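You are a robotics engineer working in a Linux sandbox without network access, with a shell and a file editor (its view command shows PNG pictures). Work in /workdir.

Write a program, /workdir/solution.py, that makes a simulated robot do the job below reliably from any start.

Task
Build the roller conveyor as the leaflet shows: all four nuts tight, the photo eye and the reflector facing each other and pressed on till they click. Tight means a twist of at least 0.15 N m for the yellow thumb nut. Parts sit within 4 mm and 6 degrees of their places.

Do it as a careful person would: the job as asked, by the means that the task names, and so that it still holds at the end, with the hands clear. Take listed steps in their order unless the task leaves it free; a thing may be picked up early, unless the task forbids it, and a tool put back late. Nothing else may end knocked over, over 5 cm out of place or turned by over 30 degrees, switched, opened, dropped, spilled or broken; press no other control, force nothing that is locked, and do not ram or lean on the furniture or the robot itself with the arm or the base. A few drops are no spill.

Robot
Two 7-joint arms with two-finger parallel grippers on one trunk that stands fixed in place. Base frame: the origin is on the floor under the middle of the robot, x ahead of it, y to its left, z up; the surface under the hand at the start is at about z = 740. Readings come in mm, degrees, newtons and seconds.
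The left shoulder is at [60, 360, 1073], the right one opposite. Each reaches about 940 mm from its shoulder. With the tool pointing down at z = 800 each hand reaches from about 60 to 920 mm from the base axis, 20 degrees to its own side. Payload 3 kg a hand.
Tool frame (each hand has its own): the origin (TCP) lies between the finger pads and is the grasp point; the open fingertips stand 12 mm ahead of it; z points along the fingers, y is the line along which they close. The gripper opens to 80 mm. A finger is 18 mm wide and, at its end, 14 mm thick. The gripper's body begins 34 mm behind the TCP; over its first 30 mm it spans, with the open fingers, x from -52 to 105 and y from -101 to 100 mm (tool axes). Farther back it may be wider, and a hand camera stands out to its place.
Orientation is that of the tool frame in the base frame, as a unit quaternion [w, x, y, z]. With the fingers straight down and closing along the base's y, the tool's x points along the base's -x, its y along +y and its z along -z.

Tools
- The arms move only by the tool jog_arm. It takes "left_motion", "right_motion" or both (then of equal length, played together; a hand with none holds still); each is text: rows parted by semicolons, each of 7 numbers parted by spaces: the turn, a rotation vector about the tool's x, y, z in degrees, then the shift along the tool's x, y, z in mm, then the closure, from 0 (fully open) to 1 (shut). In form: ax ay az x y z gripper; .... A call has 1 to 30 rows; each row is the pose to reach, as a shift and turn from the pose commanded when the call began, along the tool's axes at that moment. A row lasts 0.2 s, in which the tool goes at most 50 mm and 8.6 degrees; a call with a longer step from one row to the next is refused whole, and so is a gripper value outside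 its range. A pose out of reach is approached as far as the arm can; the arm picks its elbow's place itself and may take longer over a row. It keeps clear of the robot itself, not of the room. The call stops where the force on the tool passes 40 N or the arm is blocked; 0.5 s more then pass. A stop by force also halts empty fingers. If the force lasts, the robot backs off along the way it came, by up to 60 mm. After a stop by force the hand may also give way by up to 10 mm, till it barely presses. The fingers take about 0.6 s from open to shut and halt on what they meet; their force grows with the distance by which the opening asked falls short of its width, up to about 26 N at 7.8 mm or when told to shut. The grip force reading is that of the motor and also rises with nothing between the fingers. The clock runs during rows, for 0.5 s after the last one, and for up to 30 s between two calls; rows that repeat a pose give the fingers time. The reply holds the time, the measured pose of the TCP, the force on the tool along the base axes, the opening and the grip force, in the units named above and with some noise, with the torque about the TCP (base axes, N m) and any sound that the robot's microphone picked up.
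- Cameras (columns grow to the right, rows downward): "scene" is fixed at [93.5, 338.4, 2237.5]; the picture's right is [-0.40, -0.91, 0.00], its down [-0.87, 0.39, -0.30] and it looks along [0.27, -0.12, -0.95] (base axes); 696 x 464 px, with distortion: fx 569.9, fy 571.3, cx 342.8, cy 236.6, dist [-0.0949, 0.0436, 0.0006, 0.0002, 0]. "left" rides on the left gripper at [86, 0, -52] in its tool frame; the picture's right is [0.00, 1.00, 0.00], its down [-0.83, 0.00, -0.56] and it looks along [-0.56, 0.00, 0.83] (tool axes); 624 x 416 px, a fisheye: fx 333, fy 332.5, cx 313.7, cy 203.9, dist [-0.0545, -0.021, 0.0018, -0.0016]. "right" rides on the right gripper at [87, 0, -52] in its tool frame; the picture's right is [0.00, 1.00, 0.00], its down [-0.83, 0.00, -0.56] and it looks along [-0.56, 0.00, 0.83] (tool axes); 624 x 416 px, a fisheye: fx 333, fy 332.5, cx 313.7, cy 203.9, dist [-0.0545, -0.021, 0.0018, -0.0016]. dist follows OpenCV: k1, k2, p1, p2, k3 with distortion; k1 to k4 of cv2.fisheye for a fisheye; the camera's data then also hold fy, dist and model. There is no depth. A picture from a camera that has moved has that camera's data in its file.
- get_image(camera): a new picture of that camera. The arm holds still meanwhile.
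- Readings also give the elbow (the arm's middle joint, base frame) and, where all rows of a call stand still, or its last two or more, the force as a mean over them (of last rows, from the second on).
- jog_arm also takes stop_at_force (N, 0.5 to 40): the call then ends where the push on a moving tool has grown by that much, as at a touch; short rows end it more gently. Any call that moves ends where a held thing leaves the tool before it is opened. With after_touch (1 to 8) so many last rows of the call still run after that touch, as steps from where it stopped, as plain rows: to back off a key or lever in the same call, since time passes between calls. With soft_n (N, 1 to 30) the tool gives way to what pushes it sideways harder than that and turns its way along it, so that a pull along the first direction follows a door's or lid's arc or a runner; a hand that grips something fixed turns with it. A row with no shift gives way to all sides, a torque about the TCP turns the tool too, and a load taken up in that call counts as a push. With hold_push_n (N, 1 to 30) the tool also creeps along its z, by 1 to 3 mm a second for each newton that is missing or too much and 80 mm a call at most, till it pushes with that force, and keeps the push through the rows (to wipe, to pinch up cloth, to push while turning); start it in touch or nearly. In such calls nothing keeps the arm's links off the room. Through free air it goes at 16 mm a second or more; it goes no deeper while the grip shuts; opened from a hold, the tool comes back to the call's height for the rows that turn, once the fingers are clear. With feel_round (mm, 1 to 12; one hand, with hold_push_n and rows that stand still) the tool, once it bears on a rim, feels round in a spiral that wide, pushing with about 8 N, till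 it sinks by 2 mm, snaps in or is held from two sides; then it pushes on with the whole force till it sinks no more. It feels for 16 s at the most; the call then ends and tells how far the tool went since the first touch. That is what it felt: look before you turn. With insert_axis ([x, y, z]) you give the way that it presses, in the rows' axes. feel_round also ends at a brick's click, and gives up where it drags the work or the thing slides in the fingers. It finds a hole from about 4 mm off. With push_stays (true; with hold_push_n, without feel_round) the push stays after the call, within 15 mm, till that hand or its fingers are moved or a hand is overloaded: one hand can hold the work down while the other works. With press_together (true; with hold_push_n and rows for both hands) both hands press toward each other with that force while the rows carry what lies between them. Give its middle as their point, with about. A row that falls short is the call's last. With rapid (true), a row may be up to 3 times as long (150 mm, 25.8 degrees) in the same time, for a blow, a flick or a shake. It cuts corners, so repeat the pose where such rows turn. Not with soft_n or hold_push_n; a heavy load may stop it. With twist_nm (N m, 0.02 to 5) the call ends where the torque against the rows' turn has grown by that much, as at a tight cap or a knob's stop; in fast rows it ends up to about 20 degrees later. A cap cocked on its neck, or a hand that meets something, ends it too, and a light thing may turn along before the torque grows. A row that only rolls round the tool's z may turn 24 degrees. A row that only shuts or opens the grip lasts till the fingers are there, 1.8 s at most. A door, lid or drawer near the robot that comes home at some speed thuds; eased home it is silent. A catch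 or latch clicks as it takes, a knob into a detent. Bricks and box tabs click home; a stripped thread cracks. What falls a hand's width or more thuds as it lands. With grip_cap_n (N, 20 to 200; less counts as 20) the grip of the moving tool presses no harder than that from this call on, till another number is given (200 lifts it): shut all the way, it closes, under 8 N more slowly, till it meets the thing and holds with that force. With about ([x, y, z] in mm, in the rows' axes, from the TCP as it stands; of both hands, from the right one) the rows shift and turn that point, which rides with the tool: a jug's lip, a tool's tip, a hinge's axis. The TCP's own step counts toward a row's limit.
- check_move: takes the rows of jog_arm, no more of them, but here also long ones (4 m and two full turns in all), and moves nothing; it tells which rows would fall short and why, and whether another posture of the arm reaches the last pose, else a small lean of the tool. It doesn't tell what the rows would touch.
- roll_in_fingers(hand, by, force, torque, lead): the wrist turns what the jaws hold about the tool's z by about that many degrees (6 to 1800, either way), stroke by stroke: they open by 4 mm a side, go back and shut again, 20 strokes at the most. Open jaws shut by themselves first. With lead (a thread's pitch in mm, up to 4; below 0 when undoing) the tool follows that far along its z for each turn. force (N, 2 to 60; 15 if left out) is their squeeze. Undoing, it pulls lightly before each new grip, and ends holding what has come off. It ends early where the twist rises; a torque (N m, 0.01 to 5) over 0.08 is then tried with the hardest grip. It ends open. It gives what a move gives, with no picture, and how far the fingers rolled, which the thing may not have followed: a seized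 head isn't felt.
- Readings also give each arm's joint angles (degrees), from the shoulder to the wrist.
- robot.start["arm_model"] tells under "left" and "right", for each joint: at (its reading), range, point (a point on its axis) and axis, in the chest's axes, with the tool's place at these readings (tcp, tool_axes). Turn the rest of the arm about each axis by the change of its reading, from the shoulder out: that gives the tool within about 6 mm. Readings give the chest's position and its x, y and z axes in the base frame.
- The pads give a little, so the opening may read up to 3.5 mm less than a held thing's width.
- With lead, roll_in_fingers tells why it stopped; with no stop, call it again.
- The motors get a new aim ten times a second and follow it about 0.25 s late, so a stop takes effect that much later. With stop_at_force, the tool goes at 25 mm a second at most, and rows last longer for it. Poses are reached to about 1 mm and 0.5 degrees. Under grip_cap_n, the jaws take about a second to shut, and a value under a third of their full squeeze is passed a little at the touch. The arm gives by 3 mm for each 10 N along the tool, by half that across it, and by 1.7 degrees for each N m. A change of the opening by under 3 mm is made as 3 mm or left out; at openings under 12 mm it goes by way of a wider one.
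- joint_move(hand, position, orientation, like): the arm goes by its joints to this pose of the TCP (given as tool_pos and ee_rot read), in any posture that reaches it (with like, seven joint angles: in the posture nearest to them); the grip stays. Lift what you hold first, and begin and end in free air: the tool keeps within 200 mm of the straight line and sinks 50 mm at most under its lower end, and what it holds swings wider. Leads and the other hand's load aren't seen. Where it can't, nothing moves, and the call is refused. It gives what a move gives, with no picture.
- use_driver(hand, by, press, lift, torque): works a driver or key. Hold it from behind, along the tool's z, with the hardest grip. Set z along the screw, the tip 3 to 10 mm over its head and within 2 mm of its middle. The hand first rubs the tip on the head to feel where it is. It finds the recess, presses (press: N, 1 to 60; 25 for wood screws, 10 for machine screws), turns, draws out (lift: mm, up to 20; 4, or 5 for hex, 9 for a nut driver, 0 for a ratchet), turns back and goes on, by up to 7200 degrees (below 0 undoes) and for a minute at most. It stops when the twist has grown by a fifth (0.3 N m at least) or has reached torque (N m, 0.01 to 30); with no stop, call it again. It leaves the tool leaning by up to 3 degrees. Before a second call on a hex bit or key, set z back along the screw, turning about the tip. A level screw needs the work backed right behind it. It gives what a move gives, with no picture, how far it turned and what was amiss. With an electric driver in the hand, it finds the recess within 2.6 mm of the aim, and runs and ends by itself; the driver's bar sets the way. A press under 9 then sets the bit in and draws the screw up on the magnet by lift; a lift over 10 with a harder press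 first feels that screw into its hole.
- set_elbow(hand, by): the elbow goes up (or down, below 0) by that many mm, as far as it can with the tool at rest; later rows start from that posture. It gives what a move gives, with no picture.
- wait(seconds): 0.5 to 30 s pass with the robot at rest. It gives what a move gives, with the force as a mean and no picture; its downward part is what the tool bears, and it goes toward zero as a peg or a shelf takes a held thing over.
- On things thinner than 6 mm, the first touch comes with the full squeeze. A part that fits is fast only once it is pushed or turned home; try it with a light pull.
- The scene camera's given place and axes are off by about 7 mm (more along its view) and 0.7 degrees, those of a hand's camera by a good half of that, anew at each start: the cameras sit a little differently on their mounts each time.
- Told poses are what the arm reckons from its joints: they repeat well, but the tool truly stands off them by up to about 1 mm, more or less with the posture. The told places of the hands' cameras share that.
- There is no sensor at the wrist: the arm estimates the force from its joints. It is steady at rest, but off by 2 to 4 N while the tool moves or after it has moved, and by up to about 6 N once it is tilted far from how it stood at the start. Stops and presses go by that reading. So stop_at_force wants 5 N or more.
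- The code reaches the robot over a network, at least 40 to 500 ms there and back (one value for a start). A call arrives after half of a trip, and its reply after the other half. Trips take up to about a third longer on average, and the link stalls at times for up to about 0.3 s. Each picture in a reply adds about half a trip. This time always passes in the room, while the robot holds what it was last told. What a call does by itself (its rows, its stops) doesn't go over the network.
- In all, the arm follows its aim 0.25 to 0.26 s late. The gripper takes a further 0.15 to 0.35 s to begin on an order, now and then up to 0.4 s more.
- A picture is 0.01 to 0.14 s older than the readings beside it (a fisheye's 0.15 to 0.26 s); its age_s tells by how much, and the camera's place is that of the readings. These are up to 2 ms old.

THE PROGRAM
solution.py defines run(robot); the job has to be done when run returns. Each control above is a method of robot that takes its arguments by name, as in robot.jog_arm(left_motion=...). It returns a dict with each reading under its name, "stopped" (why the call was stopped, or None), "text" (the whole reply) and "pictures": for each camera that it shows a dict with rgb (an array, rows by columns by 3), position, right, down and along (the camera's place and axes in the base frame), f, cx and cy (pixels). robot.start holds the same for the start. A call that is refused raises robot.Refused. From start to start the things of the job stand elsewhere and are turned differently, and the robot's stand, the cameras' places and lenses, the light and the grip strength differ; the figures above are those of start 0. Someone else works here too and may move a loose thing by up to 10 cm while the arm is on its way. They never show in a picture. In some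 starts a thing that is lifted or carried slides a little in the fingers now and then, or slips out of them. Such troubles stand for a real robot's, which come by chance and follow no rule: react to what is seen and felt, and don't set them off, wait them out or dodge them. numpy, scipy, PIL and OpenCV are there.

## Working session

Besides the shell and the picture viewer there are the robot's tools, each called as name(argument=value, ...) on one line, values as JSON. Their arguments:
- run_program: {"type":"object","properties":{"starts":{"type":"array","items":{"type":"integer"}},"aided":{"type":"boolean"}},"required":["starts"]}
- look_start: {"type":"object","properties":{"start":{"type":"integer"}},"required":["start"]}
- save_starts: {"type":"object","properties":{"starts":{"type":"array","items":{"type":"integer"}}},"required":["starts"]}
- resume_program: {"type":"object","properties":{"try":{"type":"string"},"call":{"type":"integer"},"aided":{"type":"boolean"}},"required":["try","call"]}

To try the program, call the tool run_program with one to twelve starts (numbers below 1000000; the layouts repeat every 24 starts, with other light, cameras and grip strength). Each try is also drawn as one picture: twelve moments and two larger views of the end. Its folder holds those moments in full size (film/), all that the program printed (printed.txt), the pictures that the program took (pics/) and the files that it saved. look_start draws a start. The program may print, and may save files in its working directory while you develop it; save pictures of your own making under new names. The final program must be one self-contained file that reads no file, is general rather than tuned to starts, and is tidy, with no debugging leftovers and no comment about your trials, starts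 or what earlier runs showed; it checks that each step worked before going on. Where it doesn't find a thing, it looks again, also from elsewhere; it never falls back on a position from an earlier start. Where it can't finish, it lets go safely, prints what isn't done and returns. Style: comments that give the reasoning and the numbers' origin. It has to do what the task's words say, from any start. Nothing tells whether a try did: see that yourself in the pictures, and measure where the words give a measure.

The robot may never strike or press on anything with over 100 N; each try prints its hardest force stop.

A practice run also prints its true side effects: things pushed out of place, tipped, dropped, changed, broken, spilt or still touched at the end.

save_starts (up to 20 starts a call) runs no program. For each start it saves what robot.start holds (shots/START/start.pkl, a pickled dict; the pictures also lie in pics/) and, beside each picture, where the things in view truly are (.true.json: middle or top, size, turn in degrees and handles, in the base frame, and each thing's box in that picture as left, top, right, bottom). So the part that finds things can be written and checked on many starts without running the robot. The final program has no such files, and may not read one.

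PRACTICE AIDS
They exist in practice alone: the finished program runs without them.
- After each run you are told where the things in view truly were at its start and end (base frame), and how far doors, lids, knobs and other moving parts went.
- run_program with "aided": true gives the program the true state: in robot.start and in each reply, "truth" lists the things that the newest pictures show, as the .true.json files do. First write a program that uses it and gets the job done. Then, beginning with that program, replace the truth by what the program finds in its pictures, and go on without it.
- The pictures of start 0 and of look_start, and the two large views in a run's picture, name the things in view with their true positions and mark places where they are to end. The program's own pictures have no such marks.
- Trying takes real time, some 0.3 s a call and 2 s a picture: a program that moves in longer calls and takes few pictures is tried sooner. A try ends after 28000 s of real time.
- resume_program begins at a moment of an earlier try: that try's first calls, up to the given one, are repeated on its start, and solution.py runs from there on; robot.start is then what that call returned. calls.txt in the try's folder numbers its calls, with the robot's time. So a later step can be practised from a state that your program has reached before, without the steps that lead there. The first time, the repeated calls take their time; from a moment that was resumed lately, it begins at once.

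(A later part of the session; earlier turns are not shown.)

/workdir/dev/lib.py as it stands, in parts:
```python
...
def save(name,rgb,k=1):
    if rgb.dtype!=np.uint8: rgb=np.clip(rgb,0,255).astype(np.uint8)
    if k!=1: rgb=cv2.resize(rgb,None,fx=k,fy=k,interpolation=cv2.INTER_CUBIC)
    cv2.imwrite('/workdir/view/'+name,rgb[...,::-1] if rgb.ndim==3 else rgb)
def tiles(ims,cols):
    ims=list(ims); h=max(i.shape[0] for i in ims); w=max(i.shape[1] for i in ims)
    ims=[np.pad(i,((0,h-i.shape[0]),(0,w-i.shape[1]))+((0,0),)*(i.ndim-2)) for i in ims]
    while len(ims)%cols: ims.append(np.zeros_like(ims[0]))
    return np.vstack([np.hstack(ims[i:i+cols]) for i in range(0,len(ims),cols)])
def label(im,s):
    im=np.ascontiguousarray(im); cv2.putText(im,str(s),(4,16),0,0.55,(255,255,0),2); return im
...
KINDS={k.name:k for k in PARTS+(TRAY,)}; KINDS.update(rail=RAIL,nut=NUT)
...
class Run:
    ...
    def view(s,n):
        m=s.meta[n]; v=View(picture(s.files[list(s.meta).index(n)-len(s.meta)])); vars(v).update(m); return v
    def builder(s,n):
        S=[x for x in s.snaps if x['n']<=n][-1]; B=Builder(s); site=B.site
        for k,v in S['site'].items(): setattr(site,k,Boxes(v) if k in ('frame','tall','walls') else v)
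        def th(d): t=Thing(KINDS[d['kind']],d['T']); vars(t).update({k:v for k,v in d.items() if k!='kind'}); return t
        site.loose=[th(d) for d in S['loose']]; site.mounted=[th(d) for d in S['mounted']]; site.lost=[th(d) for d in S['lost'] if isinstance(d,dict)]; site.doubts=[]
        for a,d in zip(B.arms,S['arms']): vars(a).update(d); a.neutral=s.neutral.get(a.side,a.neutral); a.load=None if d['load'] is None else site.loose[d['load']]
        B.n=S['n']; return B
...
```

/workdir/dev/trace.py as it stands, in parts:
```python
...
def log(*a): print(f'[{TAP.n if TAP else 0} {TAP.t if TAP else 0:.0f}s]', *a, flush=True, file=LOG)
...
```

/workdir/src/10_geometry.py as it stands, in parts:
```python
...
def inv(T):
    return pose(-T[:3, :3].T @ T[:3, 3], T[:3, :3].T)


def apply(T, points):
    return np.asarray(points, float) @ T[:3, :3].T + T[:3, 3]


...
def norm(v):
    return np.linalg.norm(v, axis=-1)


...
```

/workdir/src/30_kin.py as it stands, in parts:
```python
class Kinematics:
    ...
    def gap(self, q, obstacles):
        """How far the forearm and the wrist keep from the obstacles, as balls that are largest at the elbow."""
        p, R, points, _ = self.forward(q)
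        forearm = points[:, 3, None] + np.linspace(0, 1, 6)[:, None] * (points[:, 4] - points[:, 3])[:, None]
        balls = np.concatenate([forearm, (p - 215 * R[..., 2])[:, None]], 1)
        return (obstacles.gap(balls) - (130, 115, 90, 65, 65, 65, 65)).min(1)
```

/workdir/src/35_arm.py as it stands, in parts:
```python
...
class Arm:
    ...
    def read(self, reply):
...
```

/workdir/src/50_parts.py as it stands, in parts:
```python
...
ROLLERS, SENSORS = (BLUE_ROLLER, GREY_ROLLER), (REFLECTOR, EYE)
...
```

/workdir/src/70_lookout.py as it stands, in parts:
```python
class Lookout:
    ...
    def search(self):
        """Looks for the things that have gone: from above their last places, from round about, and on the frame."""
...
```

run_program(starts=[0,1,2,3,4,5,6,7,8,9], aided=true)

```text
start 0: the program ran to its end; ended at 355 s after 221 calls; force stops 1, the hardest at 40 N; side effects: none; picture: runs/037_start0/film.png
truly, at the start (base frame, mm): grey roller middle [755.0, 474.0, 751.0], turned 166.0 degrees; grey roller middle [534.0, -408.0, 751.0], turned 159.0 degrees; grey roller middle [626.0, 326.0, 759.0], turned -90.0 degrees; grey roller middle [541.0, 483.0, 751.0], turned -25.0 degrees; grey roller middle [597.0, -150.0, 759.0], turned -88.0 degrees; blue roller middle [595.0, 391.0, 759.0], turned -90.0 degrees; grey roller middle [480.0, -199.0, 751.0], turned -143.0 degrees; blue roller middle [761.0, -308.0, 751.0], turned 16.0 degrees; white guide rail middle [319.0, 144.0, 748.0], turned -91.0 degrees; white guide rail middle [437.0, 62.0, 748.0], turned -92.0 degrees; red end stop middle [397.0, -172.0, 764.0], turned -176.0 degrees; yellow thumb nut middle [471.0, 257.0, 748.0], turned 10.0 degrees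; yellow thumb nut middle [394.0, 300.0, 748.0], turned -38.0 degrees; yellow thumb nut middle [431.0, 448.0, 748.0], turned 47.0 degrees; yellow thumb nut middle [373.0, 177.0, 748.0], turned -38.0 degrees; black photo eye middle [329.0, -81.0, 752.0], turned 20.0 degrees
truly, at the end (base frame, mm): grey roller middle [755.0, 474.0, 751.0], turned 166.0 degrees; grey roller middle [563.0, -78.0, 810.0], turned 107.0 degrees; grey roller middle [626.0, 326.0, 759.0], turned -90.0 degrees; grey roller middle [541.0, 483.0, 751.0], turned -25.0 degrees; grey roller middle [596.0, -152.0, 759.0], turned -89.0 degrees; blue roller middle [564.0, 228.0, 764.0], turned -91.0 degrees; grey roller middle [480.0, -199.0, 751.0], turned -143.0 degrees; blue roller middle [696.0, -90.0, 758.0], turned 98.0 degrees; white guide rail middle [319.0, 144.0, 748.0], turned -91.0 degrees; white guide rail middle [437.0, 62.0, 748.0], turned -92.0 degrees; red end stop middle [397.0, -172.0, 764.0], turned -176.0 degrees; yellow thumb nut middle [471.0, 257.0, 748.0], turned 10.0 degrees; yellow thumb nut middle [393.0, 300.0, 748.0], turned -38.0 degrees; yellow thumb nut middle [431.0, 448.0, 748.0], turned 47.0 degrees; yellow thumb nut middle [373.0, 177.0, 748.0], turned -38.0 degrees; black photo eye middle [329.0, -81.0, 752.0], turned 20.0 degrees
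mounted 0 setbacks 0 [] | [221 355s] end cpu 39

start 1: the program ran to its end; ended at 765 s after 448 calls; force stops 0; side effects: none; picture: runs/037_start1/film.png
truly, at the start (base frame, mm): grey roller middle [806.0, 359.0, 751.0], turned 135.0 degrees; grey roller middle [473.0, -405.0, 751.0], turned 69.0 degrees; grey roller middle [488.0, 472.0, 751.0], turned -53.0 degrees; grey roller middle [727.0, 109.0, 751.0], turned 177.0 degrees; grey roller middle [398.0, -279.0, 751.0], turned 28.0 degrees; blue roller middle [405.0, 262.0, 751.0], turned -95.0 degrees; grey roller middle [712.0, -461.0, 751.0], turned 121.0 degrees; blue roller middle [607.0, -187.0, 751.0], turned -88.0 degrees; white guide rail middle [417.0, -19.0, 748.0], turned -100.0 degrees; white guide rail middle [489.0, 11.0, 748.0], turned -94.0 degrees; red end stop middle [735.0, -96.0, 764.0], turned -5.0 degrees; yellow thumb nut middle [515.0, 210.0, 748.0], turned -13.0 degrees; yellow thumb nut middle [381.0, 188.0, 748.0], turned -90.0 degrees; yellow thumb nut middle [459.0, 196.0, 748.0], turned 176.0 degrees; yellow thumb nut middle [557.0, 378.0, 748.0], turned 50.0 degrees; black photo eye middle [497.0, -228.0, 752.0], turned -117.0 degrees
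truly, at the end (base frame, mm): grey roller middle [568.0, 39.0, 764.0], turned -156.0 degrees; grey roller middle [486.0, -177.0, 751.0], turned -34.0 degrees; grey roller middle [616.0, -73.0, 802.0], turned -90.0 degrees; grey roller middle [727.0, 109.0, 751.0], turned 177.0 degrees; grey roller middle [617.0, 62.0, 764.0], turned -140.0 degrees; blue roller middle [615.0, -34.0, 802.0], turned -90.0 degrees; grey roller middle [616.0, 2.0, 802.0], turned 90.0 degrees; blue roller middle [616.0, -112.0, 802.0], turned -90.0 degrees; white guide rail middle [417.0, -19.0, 748.0], turned -100.0 degrees; white guide rail middle [489.0, 11.0, 748.0], turned -95.0 degrees; red end stop middle [735.0, -96.0, 764.0], turned -5.0 degrees; yellow thumb nut middle [515.0, 210.0, 748.0], turned -13.0 degrees; yellow thumb nut middle [381.0, 188.0, 748.0], turned -90.0 degrees; yellow thumb nut middle [459.0, 196.0, 748.0], turned 176.0 degrees; yellow thumb nut middle [557.0, 378.0, 748.0], turned 50.0 degrees; black photo eye middle [497.0, -228.0, 752.0], turned -117.0 degrees
mounted 4 setbacks 2 [] | [448 764s] end cpu 71

start 2: the program ran to its end; ended at 365 s after 226 calls; force stops 0; side effects: none; picture: runs/037_start2/film.png
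truly, at the start (base frame, mm): grey roller middle [873.0, 378.0, 751.0], turned -110.0 degrees; grey roller middle [782.0, -296.0, 751.0], turned -53.0 degrees; grey roller middle [508.0, 363.0, 751.0], turned -141.0 degrees; grey roller middle [513.0, 257.0, 751.0], turned -112.0 degrees; grey roller middle [689.0, -186.0, 751.0], turned -90.0 degrees; blue roller middle [429.0, 333.0, 751.0], turned -1.0 degrees; grey roller middle [874.0, -338.0, 751.0], turned 161.0 degrees; blue roller middle [516.0, -270.0, 751.0], turned -31.0 degrees; white guide rail middle [485.0, -6.0, 748.0], turned -87.0 degrees; white guide rail middle [550.0, -26.0, 748.0], turned -95.0 degrees; red end stop middle [488.0, -378.0, 764.0], turned -87.0 degrees; yellow thumb nut middle [440.0, 177.0, 748.0], turned -175.0 degrees; yellow thumb nut middle [592.0, 337.0, 748.0], turned -124.0 degrees; yellow thumb nut middle [791.0, 269.0, 748.0], turned 154.0 degrees; yellow thumb nut middle [602.0, 243.0, 748.0], turned -170.0 degrees; black photo eye middle [610.0, -400.0, 752.0], turned -77.0 degrees
truly, at the end (base frame, mm): grey roller middle [837.0, 390.0, 751.0], turned -110.0 degrees; grey roller middle [782.0, -296.0, 751.0], turned -53.0 degrees; grey roller middle [660.0, 42.0, 817.0], turned -107.0 degrees; grey roller middle [513.0, 257.0, 751.0], turned -112.0 degrees; grey roller middle [689.0, -186.0, 751.0], turned -90.0 degrees; blue roller middle [630.0, -53.0, 764.0], turned -126.0 degrees; grey roller middle [874.0, -338.0, 751.0], turned 161.0 degrees; blue roller middle [722.0, -79.0, 764.0], turned -15.0 degrees; white guide rail middle [485.0, -6.0, 748.0], turned -87.0 degrees; white guide rail middle [550.0, -26.0, 748.0], turned -95.0 degrees; red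 end stop middle [488.0, -378.0, 764.0], turned -87.0 degrees; yellow thumb nut middle [440.0, 177.0, 748.0], turned -175.0 degrees; yellow thumb nut middle [592.0, 337.0, 748.0], turned -124.0 degrees; yellow thumb nut middle [791.0, 269.0, 748.0], turned 154.0 degrees; yellow thumb nut middle [602.0, 243.0, 748.0], turned -170.0 degrees; black photo eye middle [608.0, -401.0, 752.0], turned -77.0 degrees
mounted 0 setbacks 0 [] | [226 365s] end cpu 37

start 3: the program ran to its end; ended at 457 s after 324 calls; force stops 0; side effects: none; picture: runs/037_start3/film.png
truly, at the start (base frame, mm): grey roller middle [529.0, 278.0, 759.0], turned -85.0 degrees; grey roller middle [642.0, -395.0, 751.0], turned -49.0 degrees; grey roller middle [586.0, 199.0, 751.0], turned 84.0 degrees; grey roller middle [688.0, 304.0, 751.0], turned 0.0 degrees; grey roller middle [457.0, -237.0, 751.0], turned -175.0 degrees; blue roller middle [542.0, 346.0, 759.0], turned -84.0 degrees; grey roller middle [477.0, -446.0, 751.0], turned -175.0 degrees; blue roller middle [332.0, -440.0, 751.0], turned 86.0 degrees; white guide rail middle [307.0, 31.0, 748.0], turned 99.0 degrees; white guide rail middle [397.0, -6.0, 748.0], turned -90.0 degrees; red end stop middle [390.0, -264.0, 764.0], turned -71.0 degrees; yellow thumb nut middle [501.0, 455.0, 748.0], turned 101.0 degrees; yellow thumb nut middle [380.0, 338.0, 748.0], turned -109.0 degrees; yellow thumb nut middle [325.0, 328.0, 748.0], turned 157.0 degrees; yellow thumb nut middle [424.0, 269.0, 748.0], turned -69.0 degrees; black photo eye middle [589.0, -191.0, 752.0], turned 2.0 degrees
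truly, at the end (base frame, mm): grey roller middle [515.0, 121.0, 808.0], turned -88.0 degrees; grey roller middle [516.0, 3.0, 802.0], turned -91.0 degrees; grey roller middle [586.0, 199.0, 751.0], turned 84.0 degrees; grey roller middle [516.0, -73.0, 802.0], turned 90.0 degrees; grey roller middle [575.0, 108.0, 764.0], turned 35.0 degrees; blue roller middle [516.0, -35.0, 802.0], turned -91.0 degrees; grey roller middle [484.0, -100.0, 824.0], turned 146.0 degrees; blue roller middle [515.0, -112.0, 802.0], turned 90.0 degrees; white guide rail middle [307.0, 31.0, 748.0], turned 99.0 degrees; white guide rail middle [397.0, -6.0, 748.0], turned -90.0 degrees; red end stop middle [390.0, -264.0, 764.0], turned -71.0 degrees; yellow thumb nut middle [501.0, 455.0, 748.0], turned 101.0 degrees; yellow thumb nut middle [380.0, 338.0, 748.0], turned -109.0 degrees; yellow thumb nut middle [325.0, 328.0, 748.0], turned 157.0 degrees; yellow thumb nut middle [390.0, 269.0, 748.0], turned -69.0 degrees; black photo eye middle [589.0, -191.0, 752.0], turned 2.0 degrees
mounted 4 setbacks 0 [] | [324 457s] end cpu 48

start 4: the program ran to its end; ended at 314 s after 218 calls; force stops 0; side effects: none; picture: runs/037_start4/film.png
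truly, at the start (base frame, mm): grey roller middle [647.0, 460.0, 751.0], turned -72.0 degrees; grey roller middle [423.0, -354.0, 751.0], turned 54.0 degrees; grey roller middle [570.0, 295.0, 759.0], turned -89.0 degrees; grey roller middle [570.0, 251.0, 759.0], turned -89.0 degrees; grey roller middle [407.0, -222.0, 751.0], turned 66.0 degrees; blue roller middle [269.0, 244.0, 751.0], turned 178.0 degrees; grey roller middle [756.0, -287.0, 751.0], turned -2.0 degrees; blue roller middle [650.0, -425.0, 751.0], turned 27.0 degrees; white guide rail middle [335.0, 58.0, 748.0], turned -90.0 degrees; white guide rail middle [375.0, 6.0, 748.0], turned -92.0 degrees; red end stop middle [298.0, -333.0, 764.0], turned -19.0 degrees; yellow thumb nut middle [419.0, 444.0, 748.0], turned -86.0 degrees; yellow thumb nut middle [292.0, 113.0, 748.0], turned -35.0 degrees; yellow thumb nut middle [385.0, 238.0, 748.0], turned -62.0 degrees; yellow thumb nut middle [470.0, 203.0, 748.0], turned 13.0 degrees; black photo eye middle [358.0, -471.0, 752.0], turned 23.0 degrees
truly, at the end (base frame, mm): grey roller middle [647.0, 460.0, 751.0], turned -72.0 degrees; grey roller middle [423.0, -354.0, 751.0], turned 54.0 degrees; grey roller middle [570.0, 295.0, 759.0], turned -89.0 degrees; grey roller middle [570.0, 251.0, 759.0], turned -89.0 degrees; grey roller middle [367.0, -231.0, 751.0], turned -120.0 degrees; blue roller middle [459.0, -35.0, 764.0], turned 151.0 degrees; grey roller middle [487.0, -109.0, 764.0], turned 168.0 degrees; blue roller middle [471.0, -207.0, 751.0], turned -57.0 degrees; white guide rail middle [335.0, 58.0, 748.0], turned -90.0 degrees; white guide rail middle [375.0, 6.0, 748.0], turned -92.0 degrees; red end stop middle [298.0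, -333.0, 764.0], turned -19.0 degrees; yellow thumb nut middle [450.0, 444.0, 748.0], turned -86.0 degrees; yellow thumb nut middle [292.0, 113.0, 748.0], turned -35.0 degrees; yellow thumb nut middle [385.0, 238.0, 748.0], turned -62.0 degrees; yellow thumb nut middle [470.0, 203.0, 748.0], turned 13.0 degrees; black photo eye middle [358.0, -471.0, 752.0], turned 23.0 degrees
mounted 0 setbacks 0 [] | [218 314s] end cpu 37

start 5: the program ran to its end; ended at 332 s after 218 calls; force stops 0; side effects: none; picture: runs/037_start5/film.png
truly, at the start (base frame, mm): grey roller middle [537.0, 197.0, 751.0], turned -90.0 degrees; grey roller middle [501.0, -271.0, 759.0], turned -85.0 degrees; grey roller middle [634.0, 286.0, 751.0], turned -10.0 degrees; grey roller middle [345.0, 368.0, 751.0], turned -108.0 degrees; grey roller middle [448.0, -195.0, 751.0], turned 104.0 degrees; blue roller middle [543.0, 427.0, 751.0], turned -90.0 degrees; grey roller middle [709.0, -416.0, 751.0], turned -116.0 degrees; blue roller middle [505.0, -315.0, 759.0], turned -85.0 degrees; white guide rail middle [343.0, -190.0, 748.0], turned -86.0 degrees; white guide rail middle [282.0, 8.0, 748.0], turned 95.0 degrees; red end stop middle [375.0, -406.0, 764.0], turned -91.0 degrees; yellow thumb nut middle [390.0, 82.0, 748.0], turned 120.0 degrees; yellow thumb nut middle [447.0, 262.0, 748.0], turned -110.0 degrees; yellow thumb nut middle [395.0, 196.0, 748.0], turned -48.0 degrees; yellow thumb nut middle [324.0, 232.0, 748.0], turned -136.0 degrees; black photo eye middle [396.0, -126.0, 752.0], turned 80.0 degrees
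truly, at the end (base frame, mm): grey roller middle [537.0, 197.0, 751.0], turned -90.0 degrees; grey roller middle [501.0, -270.0, 759.0], turned -85.0 degrees; grey roller middle [560.0, 125.0, 764.0], turned 21.0 degrees; grey roller middle [345.0, 368.0, 751.0], turned -108.0 degrees; grey roller middle [448.0, -195.0, 751.0], turned 104.0 degrees; blue roller middle [545.0, 16.0, 764.0], turned 106.0 degrees; grey roller middle [709.0, -416.0, 751.0], turned -116.0 degrees; blue roller middle [516.0, -147.0, 802.0], turned -90.0 degrees; white guide rail middle [343.0, -190.0, 748.0], turned -86.0 degrees; white guide rail middle [282.0, 8.0, 748.0], turned 95.0 degrees; red end stop middle [375.0, -406.0, 764.0], turned -91.0 degrees; yellow thumb nut middle [390.0, 82.0, 748.0], turned 120.0 degrees; yellow thumb nut middle [447.0, 262.0, 748.0], turned -110.0 degrees; yellow thumb nut middle [358.0, 197.0, 748.0], turned -47.0 degrees; yellow thumb nut middle [324.0, 232.0, 748.0], turned -136.0 degrees; black photo eye middle [396.0, -126.0, 752.0], turned 80.0 degrees
mounted 0 setbacks 0 [] | [218 332s] end cpu 38

start 6: the program ran to its end; ended at 486 s after 353 calls; force stops 1, the hardest at 40 N; side effects: none; picture: runs/037_start6/film.png
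truly, at the start (base frame, mm): grey roller middle [385.0, 394.0, 751.0], turned 144.0 degrees; grey roller middle [418.0, -266.0, 751.0], turned 29.0 degrees; grey roller middle [697.0, 280.0, 759.0], turned -56.0 degrees; grey roller middle [497.0, 324.0, 751.0], turned -165.0 degrees; grey roller middle [595.0, -195.0, 759.0], turned -90.0 degrees; blue roller middle [662.0, 507.0, 751.0], turned -136.0 degrees; grey roller middle [590.0, -436.0, 751.0], turned -141.0 degrees; blue roller middle [608.0, -143.0, 751.0], turned -94.0 degrees; white guide rail middle [385.0, 74.0, 748.0], turned -91.0 degrees; white guide rail middle [433.0, 66.0, 748.0], turned -96.0 degrees; red end stop middle [382.0, -152.0, 764.0], turned 121.0 degrees; yellow thumb nut middle [564.0, 267.0, 748.0], turned -165.0 degrees; yellow thumb nut middle [338.0, 148.0, 748.0], turned -129.0 degrees; yellow thumb nut middle [403.0, 260.0, 748.0], turned -176.0 degrees; yellow thumb nut middle [528.0, 501.0, 748.0], turned -16.0 degrees; black photo eye middle [506.0, -424.0, 752.0], turned -23.0 degrees
truly, at the end (base frame, mm): grey roller middle [603.0, 308.0, 751.0], turned -163.0 degrees; grey roller middle [552.0, 33.0, 817.0], turned -118.0 degrees; grey roller middle [564.0, 99.0, 764.0], turned 36.0 degrees; grey roller middle [566.0, 53.0, 802.0], turned -90.0 degrees; grey roller middle [595.0, -195.0, 759.0], turned -90.0 degrees; blue roller middle [566.0, 14.0, 802.0], turned -90.0 degrees; grey roller middle [565.0, -23.0, 802.0], turned -90.0 degrees; blue roller middle [565.0, -61.0, 802.0], turned -90.0 degrees; white guide rail middle [385.0, 74.0, 748.0], turned -91.0 degrees; white guide rail middle [433.0, 66.0, 748.0], turned -96.0 degrees; red end stop middle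 [382.0, -152.0, 764.0], turned 121.0 degrees; yellow thumb nut middle [542.0, 251.0, 751.0], turned -52.0 degrees; yellow thumb nut middle [338.0, 148.0, 748.0], turned -129.0 degrees; yellow thumb nut middle [403.0, 260.0, 748.0], turned -176.0 degrees; yellow thumb nut middle [528.0, 501.0, 748.0], turned -16.0 degrees; black photo eye middle [505.0, -429.0, 752.0], turned -24.0 degrees
mounted 4 setbacks 0 [] | [353 486s] end cpu 45

start 7: the program ran to its end; ended at 445 s after 307 calls; force stops 1, the hardest at 40 N; side effects: none; picture: runs/037_start7/film.png
truly, at the start (base frame, mm): grey roller middle [596.0, 457.0, 751.0], turned -46.0 degrees; grey roller middle [621.0, -450.0, 751.0], turned 99.0 degrees; grey roller middle [357.0, 439.0, 751.0], turned -32.0 degrees; grey roller middle [348.0, 271.0, 751.0], turned 41.0 degrees; grey roller middle [574.0, -213.0, 759.0], turned -101.0 degrees; blue roller middle [493.0, 235.0, 753.0], turned 16.0 degrees; grey roller middle [468.0, -456.0, 751.0], turned -132.0 degrees; blue roller middle [557.0, -298.0, 759.0], turned -101.0 degrees; white guide rail middle [290.0, -37.0, 748.0], turned -92.0 degrees; white guide rail middle [373.0, 28.0, 748.0], turned -86.0 degrees; red end stop middle [393.0, -218.0, 764.0], turned -96.0 degrees; yellow thumb nut middle [307.0, 179.0, 748.0], turned -148.0 degrees; yellow thumb nut middle [626.0, 135.0, 748.0], turned -134.0 degrees; yellow thumb nut middle [457.0, 329.0, 748.0], turned -15.0 degrees; yellow thumb nut middle [264.0, 240.0, 748.0], turned 135.0 degrees; black photo eye middle [335.0, -296.0, 752.0], turned 130.0 degrees
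truly, at the end (base frame, mm): grey roller middle [515.0, -16.0, 813.0], turned 90.0 degrees; grey roller middle [516.0, 3.0, 802.0], turned 90.0 degrees; grey roller middle [357.0, 439.0, 751.0], turned -32.0 degrees; grey roller middle [527.0, 80.0, 764.0], turned 84.0 degrees; grey roller middle [574.0, -211.0, 759.0], turned -101.0 degrees; blue roller middle [515.0, -111.0, 802.0], turned -90.0 degrees; grey roller middle [477.0, -118.0, 764.0], turned 31.0 degrees; blue roller middle [515.0, -35.0, 802.0], turned -90.0 degrees; white guide rail middle [290.0, -37.0, 748.0], turned -92.0 degrees; white guide rail middle [373.0, 28.0, 748.0], turned -86.0 degrees; red end stop middle [393.0, -218.0, 764.0], turned -96.0 degrees; yellow thumb nut middle [307.0, 179.0, 748.0], turned -148.0 degrees; yellow thumb nut middle [626.0, 135.0, 748.0], turned -134.0 degrees; yellow thumb nut middle [463.0, 329.0, 748.0], turned -14.0 degrees; yellow thumb nut middle [264.0, 240.0, 748.0], turned 135.0 degrees; black photo eye middle [335.0, -296.0, 752.0], turned 130.0 degrees
mounted 3 setbacks 0 [] | [307 444s] end cpu 41

start 8: the program ran to its end; ended at 388 s after 267 calls; force stops 1, the hardest at 40 N; side effects: none; picture: runs/037_start8/film.png
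truly, at the start (base frame, mm): grey roller middle [408.0, 494.0, 751.0], turned -114.0 degrees; grey roller middle [555.0, -215.0, 759.0], turned -73.0 degrees; grey roller middle [543.0, 248.0, 751.0], turned -89.0 degrees; grey roller middle [468.0, 381.0, 751.0], turned 144.0 degrees; grey roller middle [575.0, -133.0, 757.0], turned 93.0 degrees; blue roller middle [699.0, 467.0, 751.0], turned -119.0 degrees; grey roller middle [669.0, -243.0, 751.0], turned 7.0 degrees; blue roller middle [568.0, -257.0, 759.0], turned -73.0 degrees; white guide rail middle [338.0, -6.0, 748.0], turned 89.0 degrees; white guide rail middle [443.0, 92.0, 748.0], turned -91.0 degrees; red end stop middle [427.0, -250.0, 764.0], turned -170.0 degrees; yellow thumb nut middle [391.0, 297.0, 748.0], turned -65.0 degrees; yellow thumb nut middle [325.0, 359.0, 748.0], turned -12.0 degrees; yellow thumb nut middle [371.0, 193.0, 748.0], turned -45.0 degrees; yellow thumb nut middle [580.0, 574.0, 748.0], turned 132.0 degrees; black photo eye middle [512.0, -440.0, 752.0], turned 35.0 degrees
truly, at the end (base frame, mm): grey roller middle [408.0, 494.0, 751.0], turned -114.0 degrees; grey roller middle [555.0, -215.0, 759.0], turned -73.0 degrees; grey roller middle [543.0, 248.0, 751.0], turned -89.0 degrees; grey roller middle [492.0, 413.0, 751.0], turned 144.0 degrees; grey roller middle [575.0, -133.0, 757.0], turned 93.0 degrees; blue roller middle [727.0, 312.0, 751.0], turned -146.0 degrees; grey roller middle [598.0, -42.0, 764.0], turned -5.0 degrees; blue roller middle [547.0, -92.0, 764.0], turned 62.0 degrees; white guide rail middle [338.0, -6.0, 748.0], turned 89.0 degrees; white guide rail middle [443.0, 92.0, 748.0], turned -91.0 degrees; red end stop middle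 [427.0, -250.0, 764.0], turned -170.0 degrees; yellow thumb nut middle [397.0, 297.0, 748.0], turned -64.0 degrees; yellow thumb nut middle [325.0, 359.0, 748.0], turned -12.0 degrees; yellow thumb nut middle [371.0, 193.0, 748.0], turned -45.0 degrees; yellow thumb nut middle [580.0, 574.0, 748.0], turned 132.0 degrees; black photo eye middle [512.0, -440.0, 752.0], turned 35.0 degrees
mounted 0 setbacks 0 [] | [267 388s] end cpu 45

start 9: the program ran to its end; ended at 459 s after 308 calls; force stops 0; side effects: none; picture: runs/037_start9/film.png
truly, at the start (base frame, mm): grey roller middle [509.0, 272.0, 751.0], turned 90.0 degrees; grey roller middle [632.0, -155.0, 751.0], turned -90.0 degrees; grey roller middle [667.0, 257.0, 751.0], turned -73.0 degrees; grey roller middle [533.0, 447.0, 751.0], turned 7.0 degrees; grey roller middle [449.0, -396.0, 751.0], turned 39.0 degrees; blue roller middle [645.0, 391.0, 759.0], turned -90.0 degrees; grey roller middle [835.0, -314.0, 751.0], turned -18.0 degrees; blue roller middle [638.0, -426.0, 751.0], turned -78.0 degrees; white guide rail middle [415.0, 37.0, 748.0], turned -80.0 degrees; white guide rail middle [482.0, 61.0, 748.0], turned -89.0 degrees; red end stop middle [401.0, -216.0, 764.0], turned -174.0 degrees; yellow thumb nut middle [819.0, 461.0, 748.0], turned 125.0 degrees; yellow thumb nut middle [823.0, 391.0, 748.0], turned 68.0 degrees; yellow thumb nut middle [509.0, 321.0, 748.0], turned 39.0 degrees; yellow thumb nut middle [633.0, 515.0, 748.0], turned -34.0 degrees; black photo eye middle [474.0, -185.0, 752.0], turned -18.0 degrees
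truly, at the end (base frame, mm): grey roller middle [588.0, 197.0, 764.0], turned 120.0 degrees; grey roller middle [632.0, -155.0, 751.0], turned -90.0 degrees; grey roller middle [704.0, 269.0, 751.0], turned -73.0 degrees; grey roller middle [550.0, 97.0, 764.0], turned 38.0 degrees; grey roller middle [449.0, -396.0, 751.0], turned 39.0 degrees; blue roller middle [616.0, 14.0, 802.0], turned -90.0 degrees; grey roller middle [724.0, -116.0, 751.0], turned 178.0 degrees; blue roller middle [616.0, -61.0, 802.0], turned -90.0 degrees; white guide rail middle [415.0, 37.0, 748.0], turned -80.0 degrees; white guide rail middle [482.0, 61.0, 748.0], turned -89.0 degrees; red end stop middle [401.0, -216.0, 764.0], turned -174.0 degrees; yellow thumb nut middle [848.0, 462.0, 748.0], turned 125.0 degrees; yellow thumb nut middle [823.0, 391.0, 748.0], turned 68.0 degrees; yellow thumb nut middle [509.0, 321.0, 748.0], turned 39.0 degrees; yellow thumb nut middle [633.0, 515.0, 748.0], turned -34.0 degrees; black photo eye middle [474.0, -185.0, 752.0], turned -18.0 degrees
mounted 2 setbacks 0 [] | [308 459s] end cpu 44
```

```bash
cd /workdir; grep -h -E "DRAG|drag" runs/037*/log.txt | cut -c1-330; grep -E "DROP|!" runs/037*/log.txt | cut -c1-170
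```

```text
[125 200s] DRAG blue roller mode 0 touch -1.1 end -1.1 False [ 0.4 -0.8  2.6] [ 0.4 -0.9  4.7] [ 1.  -3.1  5.1] None went [38.6  1.1  0.1] 0.2 0.91
[137 218s] DRAG thumb nut mode 1 touch 0.8 end 0.2 False [ 0.5 -0.4 -0.6] [ 0.5 -0.4 -0.6] [ 1.1  0.4 -0.7] stopped in row 3 (left hand): the force on the tool passed its limit at 40 N (the readings are from after the stop); the commanded pose is now the measured one went [-2.  -0.2  0.2] 0.0 0.92
[132 228s] DRAG grey roller mode 0 touch -0.2 end -0.4 False [ 0.  -1.   2.2] [-0.8 -1.3  6.3] [ 0.5 -3.6  5.3] None went [40.4  1.1  0.1] 0.1 0.89
[144 250s] DRAG reflector mode 1 touch 0.9 end -0.4 False [ 0.  -0.2  1.1] [ 0.  -0.2  1.1] [ 2.8 -2.7  6. ] None went [30.8 -0.5 -0. ] 0.5 0.92
[128 213s] DRAG grey roller mode 1 touch 1.2 end -0.2 False [-0.8  0.2  0.5] [-0.8  0.2  0.5] [-0.7 -0.5  3.5] None went [38.6  1.2  0.2] 0.2 0.82
[140 232s] DRAG photo eye mode 0 touch -0.3 end -0.3 True [-0.6  0.  -1.3] [-1.6  0.2  1.8] [-0.9 -0.3  0.5] stopped in row 3 (right hand): the force on the tool changed by as much as was asked; the commanded pose now lies on the row's line, as far along as the tool got went [2.7 0.7 0.1] 0.3 0.92
[120 171s] DRAG grey roller mode 1 touch 1.0 end -0.8 False [ 0.8 -1.6  0.9] [ 0.8 -1.6  0.9] [-0.6 -2.7  5.5] None went [35.5  0.4  0.2] 0.3 0.86
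[129 185s] DRAG thumb nut mode 1 touch 0.8 end -0.2 False [-0.5  0.4 -1.5] [-0.5  0.4 -1.5] [0.5 2.5 1.7] None went [35.1 -0.3  0.2] 0.0 0.94
[123 182s] DRAG grey roller mode 1 touch 0.6 end -0.9 False [-0.2  1.3  2. ] [-0.2  1.3  2. ] [1.  0.4 4.3] None went [26.1  2.2  0.1] 0.2 0.92
[135 201s] DRAG thumb nut mode 0 touch 0.5 end 0.3 True [-0.1 -1.3  1.1] [-0.7 -1.2  4.4] [-3.9  0.3  8.3] None went [30.9  0.   0.1] 0.0 0.95
[121 187s] DRAG blue roller mode 1 touch 0.3 end -0.3 False [0.4 0.4 0.6] [0.4 0.4 0.6] [-2.8  0.7  4.2] None went [34.2  1.7  0.1] 0.1 0.88
[132 207s] DRAG thumb nut mode 1 touch 1.0 end -0.5 False [ 1.  -0.3 -1.2] [ 1.  -0.3 -1.2] [ 4.  -1.1  4.7] None went [36.3 -0.4  0.2] 0.0 0.99
[127 178s] DRAG grey roller mode 0 touch -0.4 end -0.8 True [ 2.3 -0.7  1. ] [ 1.1 -0.7  2.7] [ 1.5 -0.7  5.1] None went [33.2 -0.6  0.2] 0.6 0.91
[138 195s] DRAG photo eye mode 0 touch -0.0 end 0.2 True [-0.8  1.   2. ] [-2.7  1.3  7.3] [-1.   2.4  1.9] stopped in row 4 (right hand): the force on the tool passed its limit at 40 N (the readings are from after the stop); the commanded pose is now the measured one went [5.2 0.6 0.1] 0.7 0.84
[123 183s] DRAG grey roller mode 0 touch -0.5 end -0.9 True [ 1.5 -0.3  3.4] [0.4 0.1 7.6] [1.6 0.1 4.6] None went [36.4  2.8  0.2] 0.1 0.89
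[135 200s] DRAG thumb nut mode 0 touch 0.4 end 0.5 True [ 0.6 -0.3  0.7] [-0.4 -0.4  3.6] [ 0.1 -0.8  0.4] stopped in row 4 (left hand): the force on the tool passed its limit at 40 N (the readings are from after the stop); the commanded pose is now the measured one went [5.3 0.1 0.2] 0.0 0.93
[173 252s] DRAG grey roller mode 0 touch -0.0 end -0.2 True [ 1.2 -0.6  0.3] [ 1.1 -1.5  4. ] [-0.5 -1.9  3.7] None went [39.6 -1.3  0.2] 0.3 0.84
[185 269s] DRAG thumb nut mode 0 touch 0.0 end 0.2 True [ 0.1  0.6 -0.1] [-0.4  0.8  2.7] [ 0.7 -0.7  3.2] stopped in row 4 (left hand): the force on the tool passed its limit at 40 N (the readings are from after the stop); the commanded pose is now the measured one went [ 4.8 -0.3  0.3] 0.0 0.92
[138 213s] DRAG grey roller mode 1 touch 1.1 end -0.3 False [-0.2  0.3  0.1] [-0.2  0.3  0.1] [-0.7  0.4  6.4] None went [38.5 -0.1  0.1] 0.2 0.91
[148 227s] DRAG thumb nut mode 0 touch 0.4 end 0.3 False [ 2.8 -0.6  3.3] [0.1 0.5 6.8] [-2.5  1.8  8.2] stopped in row 11 (left hand): the force on the tool changed by as much as was asked; the commanded pose now lies on the row's line, as far along as the tool got went [27.7  1.3  0.2] 0.0 0.93
runs/037_start0/log.txt:[134 216s]   ! jog_arm stopped in row 3 (left hand): the force on the tool passed its limit at 40 N (the readings are from after the stop); the co
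runs/037_start0/log.txt:[154 252s] DROP blue roller [  56.4 -119.9  129. ] yaw 32
runs/037_start0/log.txt:[171 279s] DROP blue roller [ -2.5 171.6 109.2] yaw -2
runs/037_start0/log.txt:[187 309s] DROP grey roller [  -9.4 -135.1  108.2] yaw 17
runs/037_start1/log.txt:[290 499s] DROP grey roller [ 46.3 125.3 128.7] yaw 15
runs/037_start1/log.txt:[305 523s]   ! jog_arm stopped in row 3 (right hand): the held thing left the tool; the commanded pose is now the measured one
runs/037_start1/log.txt:[353 604s] DROP grey roller [-21.   19.7 108.8] yaw 17
runs/037_start1/log.txt:[366 624s]   ! jog_arm stopped in row 3 (right hand): the held thing left the tool; the commanded pose is now the measured one
runs/037_start1/log.txt:[409 700s] DROP grey roller [ -64.6 -119.4  128.6] yaw 167
runs/037_start2/log.txt:[154 257s] DROP blue roller [ -41.  -116.1  128.9] yaw 15
runs/037_start2/log.txt:[173 287s] DROP blue roller [-33.8 -13.6 108.7] yaw 163
runs/037_start2/log.txt:[191 318s] DROP grey roller [ -8.3  33.3 108.6] yaw 174
runs/037_start3/log.txt:[253 363s] DROP grey roller [ -27.6 -115.5  128.6] yaw 31
runs/037_start3/log.txt:[269 384s] DROP grey roller [ 17.5 119.5 128.5] yaw 3
runs/037_start3/log.txt:[286 409s] DROP grey roller [-16.9   3.9 108.7] yaw 155
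runs/037_start4/log.txt:[154 231s] DROP blue roller [  35.  -111.   128.3] yaw 21
runs/037_start4/log.txt:[169 252s] DROP blue roller [-39.8 -90.2 129.1] yaw 7
runs/037_start4/log.txt:[184 276s] DROP grey roller [ 31.3 -45.1 129.1] yaw 14
runs/037_start5/log.txt:[150 239s] DROP blue roller [ 56.8  46.3 108.6] yaw 0
runs/037_start5/log.txt:[167 262s] DROP blue roller [   3.9 -155.7  108.1] yaw 1
runs/037_start5/log.txt:[184 292s] DROP grey roller [ 35.4  64.5 108.6] yaw 151
runs/037_start6/log.txt:[135 193s]   ! jog_arm stopped in row 4 (right hand): the force on the tool passed its limit at 40 N (the readings are from after the stop); the c
runs/037_start6/log.txt:[282 395s] DROP grey roller [-16.  -15.7 109.1] yaw 10
runs/037_start6/log.txt:[302 423s] DROP grey roller [ 19.3 105.3 128.6] yaw 151
runs/037_start6/log.txt:[317 444s] DROP grey roller [ -7.2 136.7 128.6] yaw 4
runs/037_start7/log.txt:[132 197s]   ! jog_arm stopped in row 4 (left hand): the force on the tool passed its limit at 40 N (the readings are from after the stop); the co
runs/037_start7/log.txt:[238 350s] DROP grey roller [  1.  -34.  109.2] yaw 3
runs/037_start7/log.txt:[256 378s] DROP grey roller [-14.5 -48.9 108.7] yaw 172
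runs/037_start7/log.txt:[273 402s] DROP grey roller [-53.5 111.5 129. ] yaw 170
runs/037_start8/log.txt:[182 267s]   ! jog_arm stopped in row 4 (left hand): the force on the tool passed its limit at 40 N (the readings are from after the stop); the co
runs/037_start8/log.txt:[201 296s] DROP blue roller [ 54.2 176.4 109. ] yaw 166
runs/037_start8/log.txt:[218 320s] DROP blue roller [  17.7 -143.3  108.6] yaw 2
runs/037_start8/log.txt:[233 348s] DROP grey roller [  31.  -109.4  128.5] yaw 32
runs/037_start9/log.txt:[235 359s] DROP grey roller [-15.5 111.6 128.5] yaw 152
runs/037_start9/log.txt:[255 389s] DROP grey roller [  62.7 -155.2  109. ] yaw 22
runs/037_start9/log.txt:[272 413s] DROP grey roller [-31.9 100.8 128.7] yaw 2
```

```bash
cd /workdir; cp -r src src_bak_2145; cat > dev/g1.py <<'E'
exec(open('dev/lib.py').read())
def load(s):
    R=Run(f'037_start{s}'); B=R.builder(10**6); site=B.site
    n0=int(re.search(r'\[(\d+) \d+s\] VIEWS',open(R.d+'/log.txt').read())[1])
    V=[R.view(k) for k in R.meta if k>n0]
    tr={}
    for r in R.replies[n0:]:
        t=r[2].get('truth') if isinstance(r[2],dict) else None
        for x in (t or []):
            if 'roller' in x['name']: tr[tuple(np.round(np.array(x['centre'])/6))]=x
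    known=[t for t in site.loose+site.mounted if t.kind in ROLLERS]
    out=[]
    for x in tr.values():
        c=np.array(x['centre'])
        if all(norm(c-t.T[:3,3])>6 for t in known) and all(norm(c-o[1])>5 for o in out) and site.frame.gap(c)<60: out.append((KINDS[x['name']],c,x))
    return B,V,out
if __name__=='__main__' and len(sys.argv)>1 and sys.argv[1]=='show':
    ims=[]
    for s in range(10):
        B,V,out=load(s)
        print(s,len(V),[t.kind.name for t in B.site.lost],[(k.name[:4],apply(inv(B.site.plate),c).round(1)) for k,c,x in out])
        if s==0: print(out[0][2])
        if s in (1,3,6,7): ims+=[label(V[i].rgb[::-1,::-1].copy(),s) for i in (1,5,8)]
    save('q.png',tiles(ims,3),0.8)
E
OMP_NUM_THREADS=1 python dev/g1.py show
```

```text
0 10 ['blue roller', 'blue roller', 'grey roller'] [('grey', array([  -2.4, -133.5,   58.7])), ('blue', array([ -1.6, 172.5,  12.7])), ('blue', array([ 130.6, -145.4,    6.7]))]
{'name': 'grey roller', 'centre': [563.0, -78.0, 810.0], 'size': [22.0, 114.0, 22.0], 'yaw': 107.0, 'tilt': 18, 'foot_top_z': [790.0, 829.0]}
1 10 ['grey roller', 'grey roller', 'grey roller'] [('grey', array([-46.1,  33.7,  12.7])), ('grey', array([-128.2, -182.3,   -0.3])), ('grey', array([ 2.9, 56.7, 12.7]))]
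2 10 ['blue roller', 'blue roller', 'grey roller'] [('grey', array([-4.9, 37.5, 65.7])), ('blue', array([-34.7, -57.6,  12.7])), ('blue', array([ 57.3, -83.4,  12.7]))]
3 10 ['grey roller', 'grey roller', 'grey roller'] [('grey', array([  0.4, 115.7,  56.7])), ('grey', array([17.4, 71.7, 12.7])), ('grey', array([ -30.7, -105.3,   72.7])), ('grey', array([ 60.4, 102.7,  12.7]))]
4 10 ['blue roller', 'blue roller', 'grey roller'] [('blue', array([-55.8, -39.8,  12.7])), ('grey', array([ -27.6, -113.7,   12.7])), ('blue', array([ -43.3, -211.7,   -0.3]))]
5 10 ['blue roller', 'blue roller', 'grey roller'] [('grey', array([ 38.9, 117.6,  12.7])), ('blue', array([29.8, 10.6, 12.7])), ('blue', array([   0.8, -152.4,   50.7])), ('grey', array([ 44.9, 119.6,  12.7]))]
6 10 ['grey roller', 'grey roller', 'grey roller'] [('grey', array([-12.8, -22.3,  65.7])), ('grey', array([-0.9, 43.7, 12.7]))]
7 10 ['grey roller', 'grey roller', 'grey roller'] [('grey', array([ -0.4, -21.3,  61.7])), ('grey', array([ 4.6, 70.7, 34.7])), ('grey', array([ -38.4, -123.3,   12.7])), ('grey', array([11.6, 74.7, 12.7]))]
8 10 ['blue roller', 'blue roller', 'grey roller'] [('grey', array([ 33.2, -97.1,  12.7])), ('blue', array([ -17.7, -147.1,   12.7]))]
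9 10 ['grey roller', 'grey roller', 'grey roller'] [('grey', array([-24.9, 137.8,  12.7])), ('grey', array([-64.9,  41.8,  12.7])), ('grey', array([ 109. , -171.2,   -0.3]))]
```

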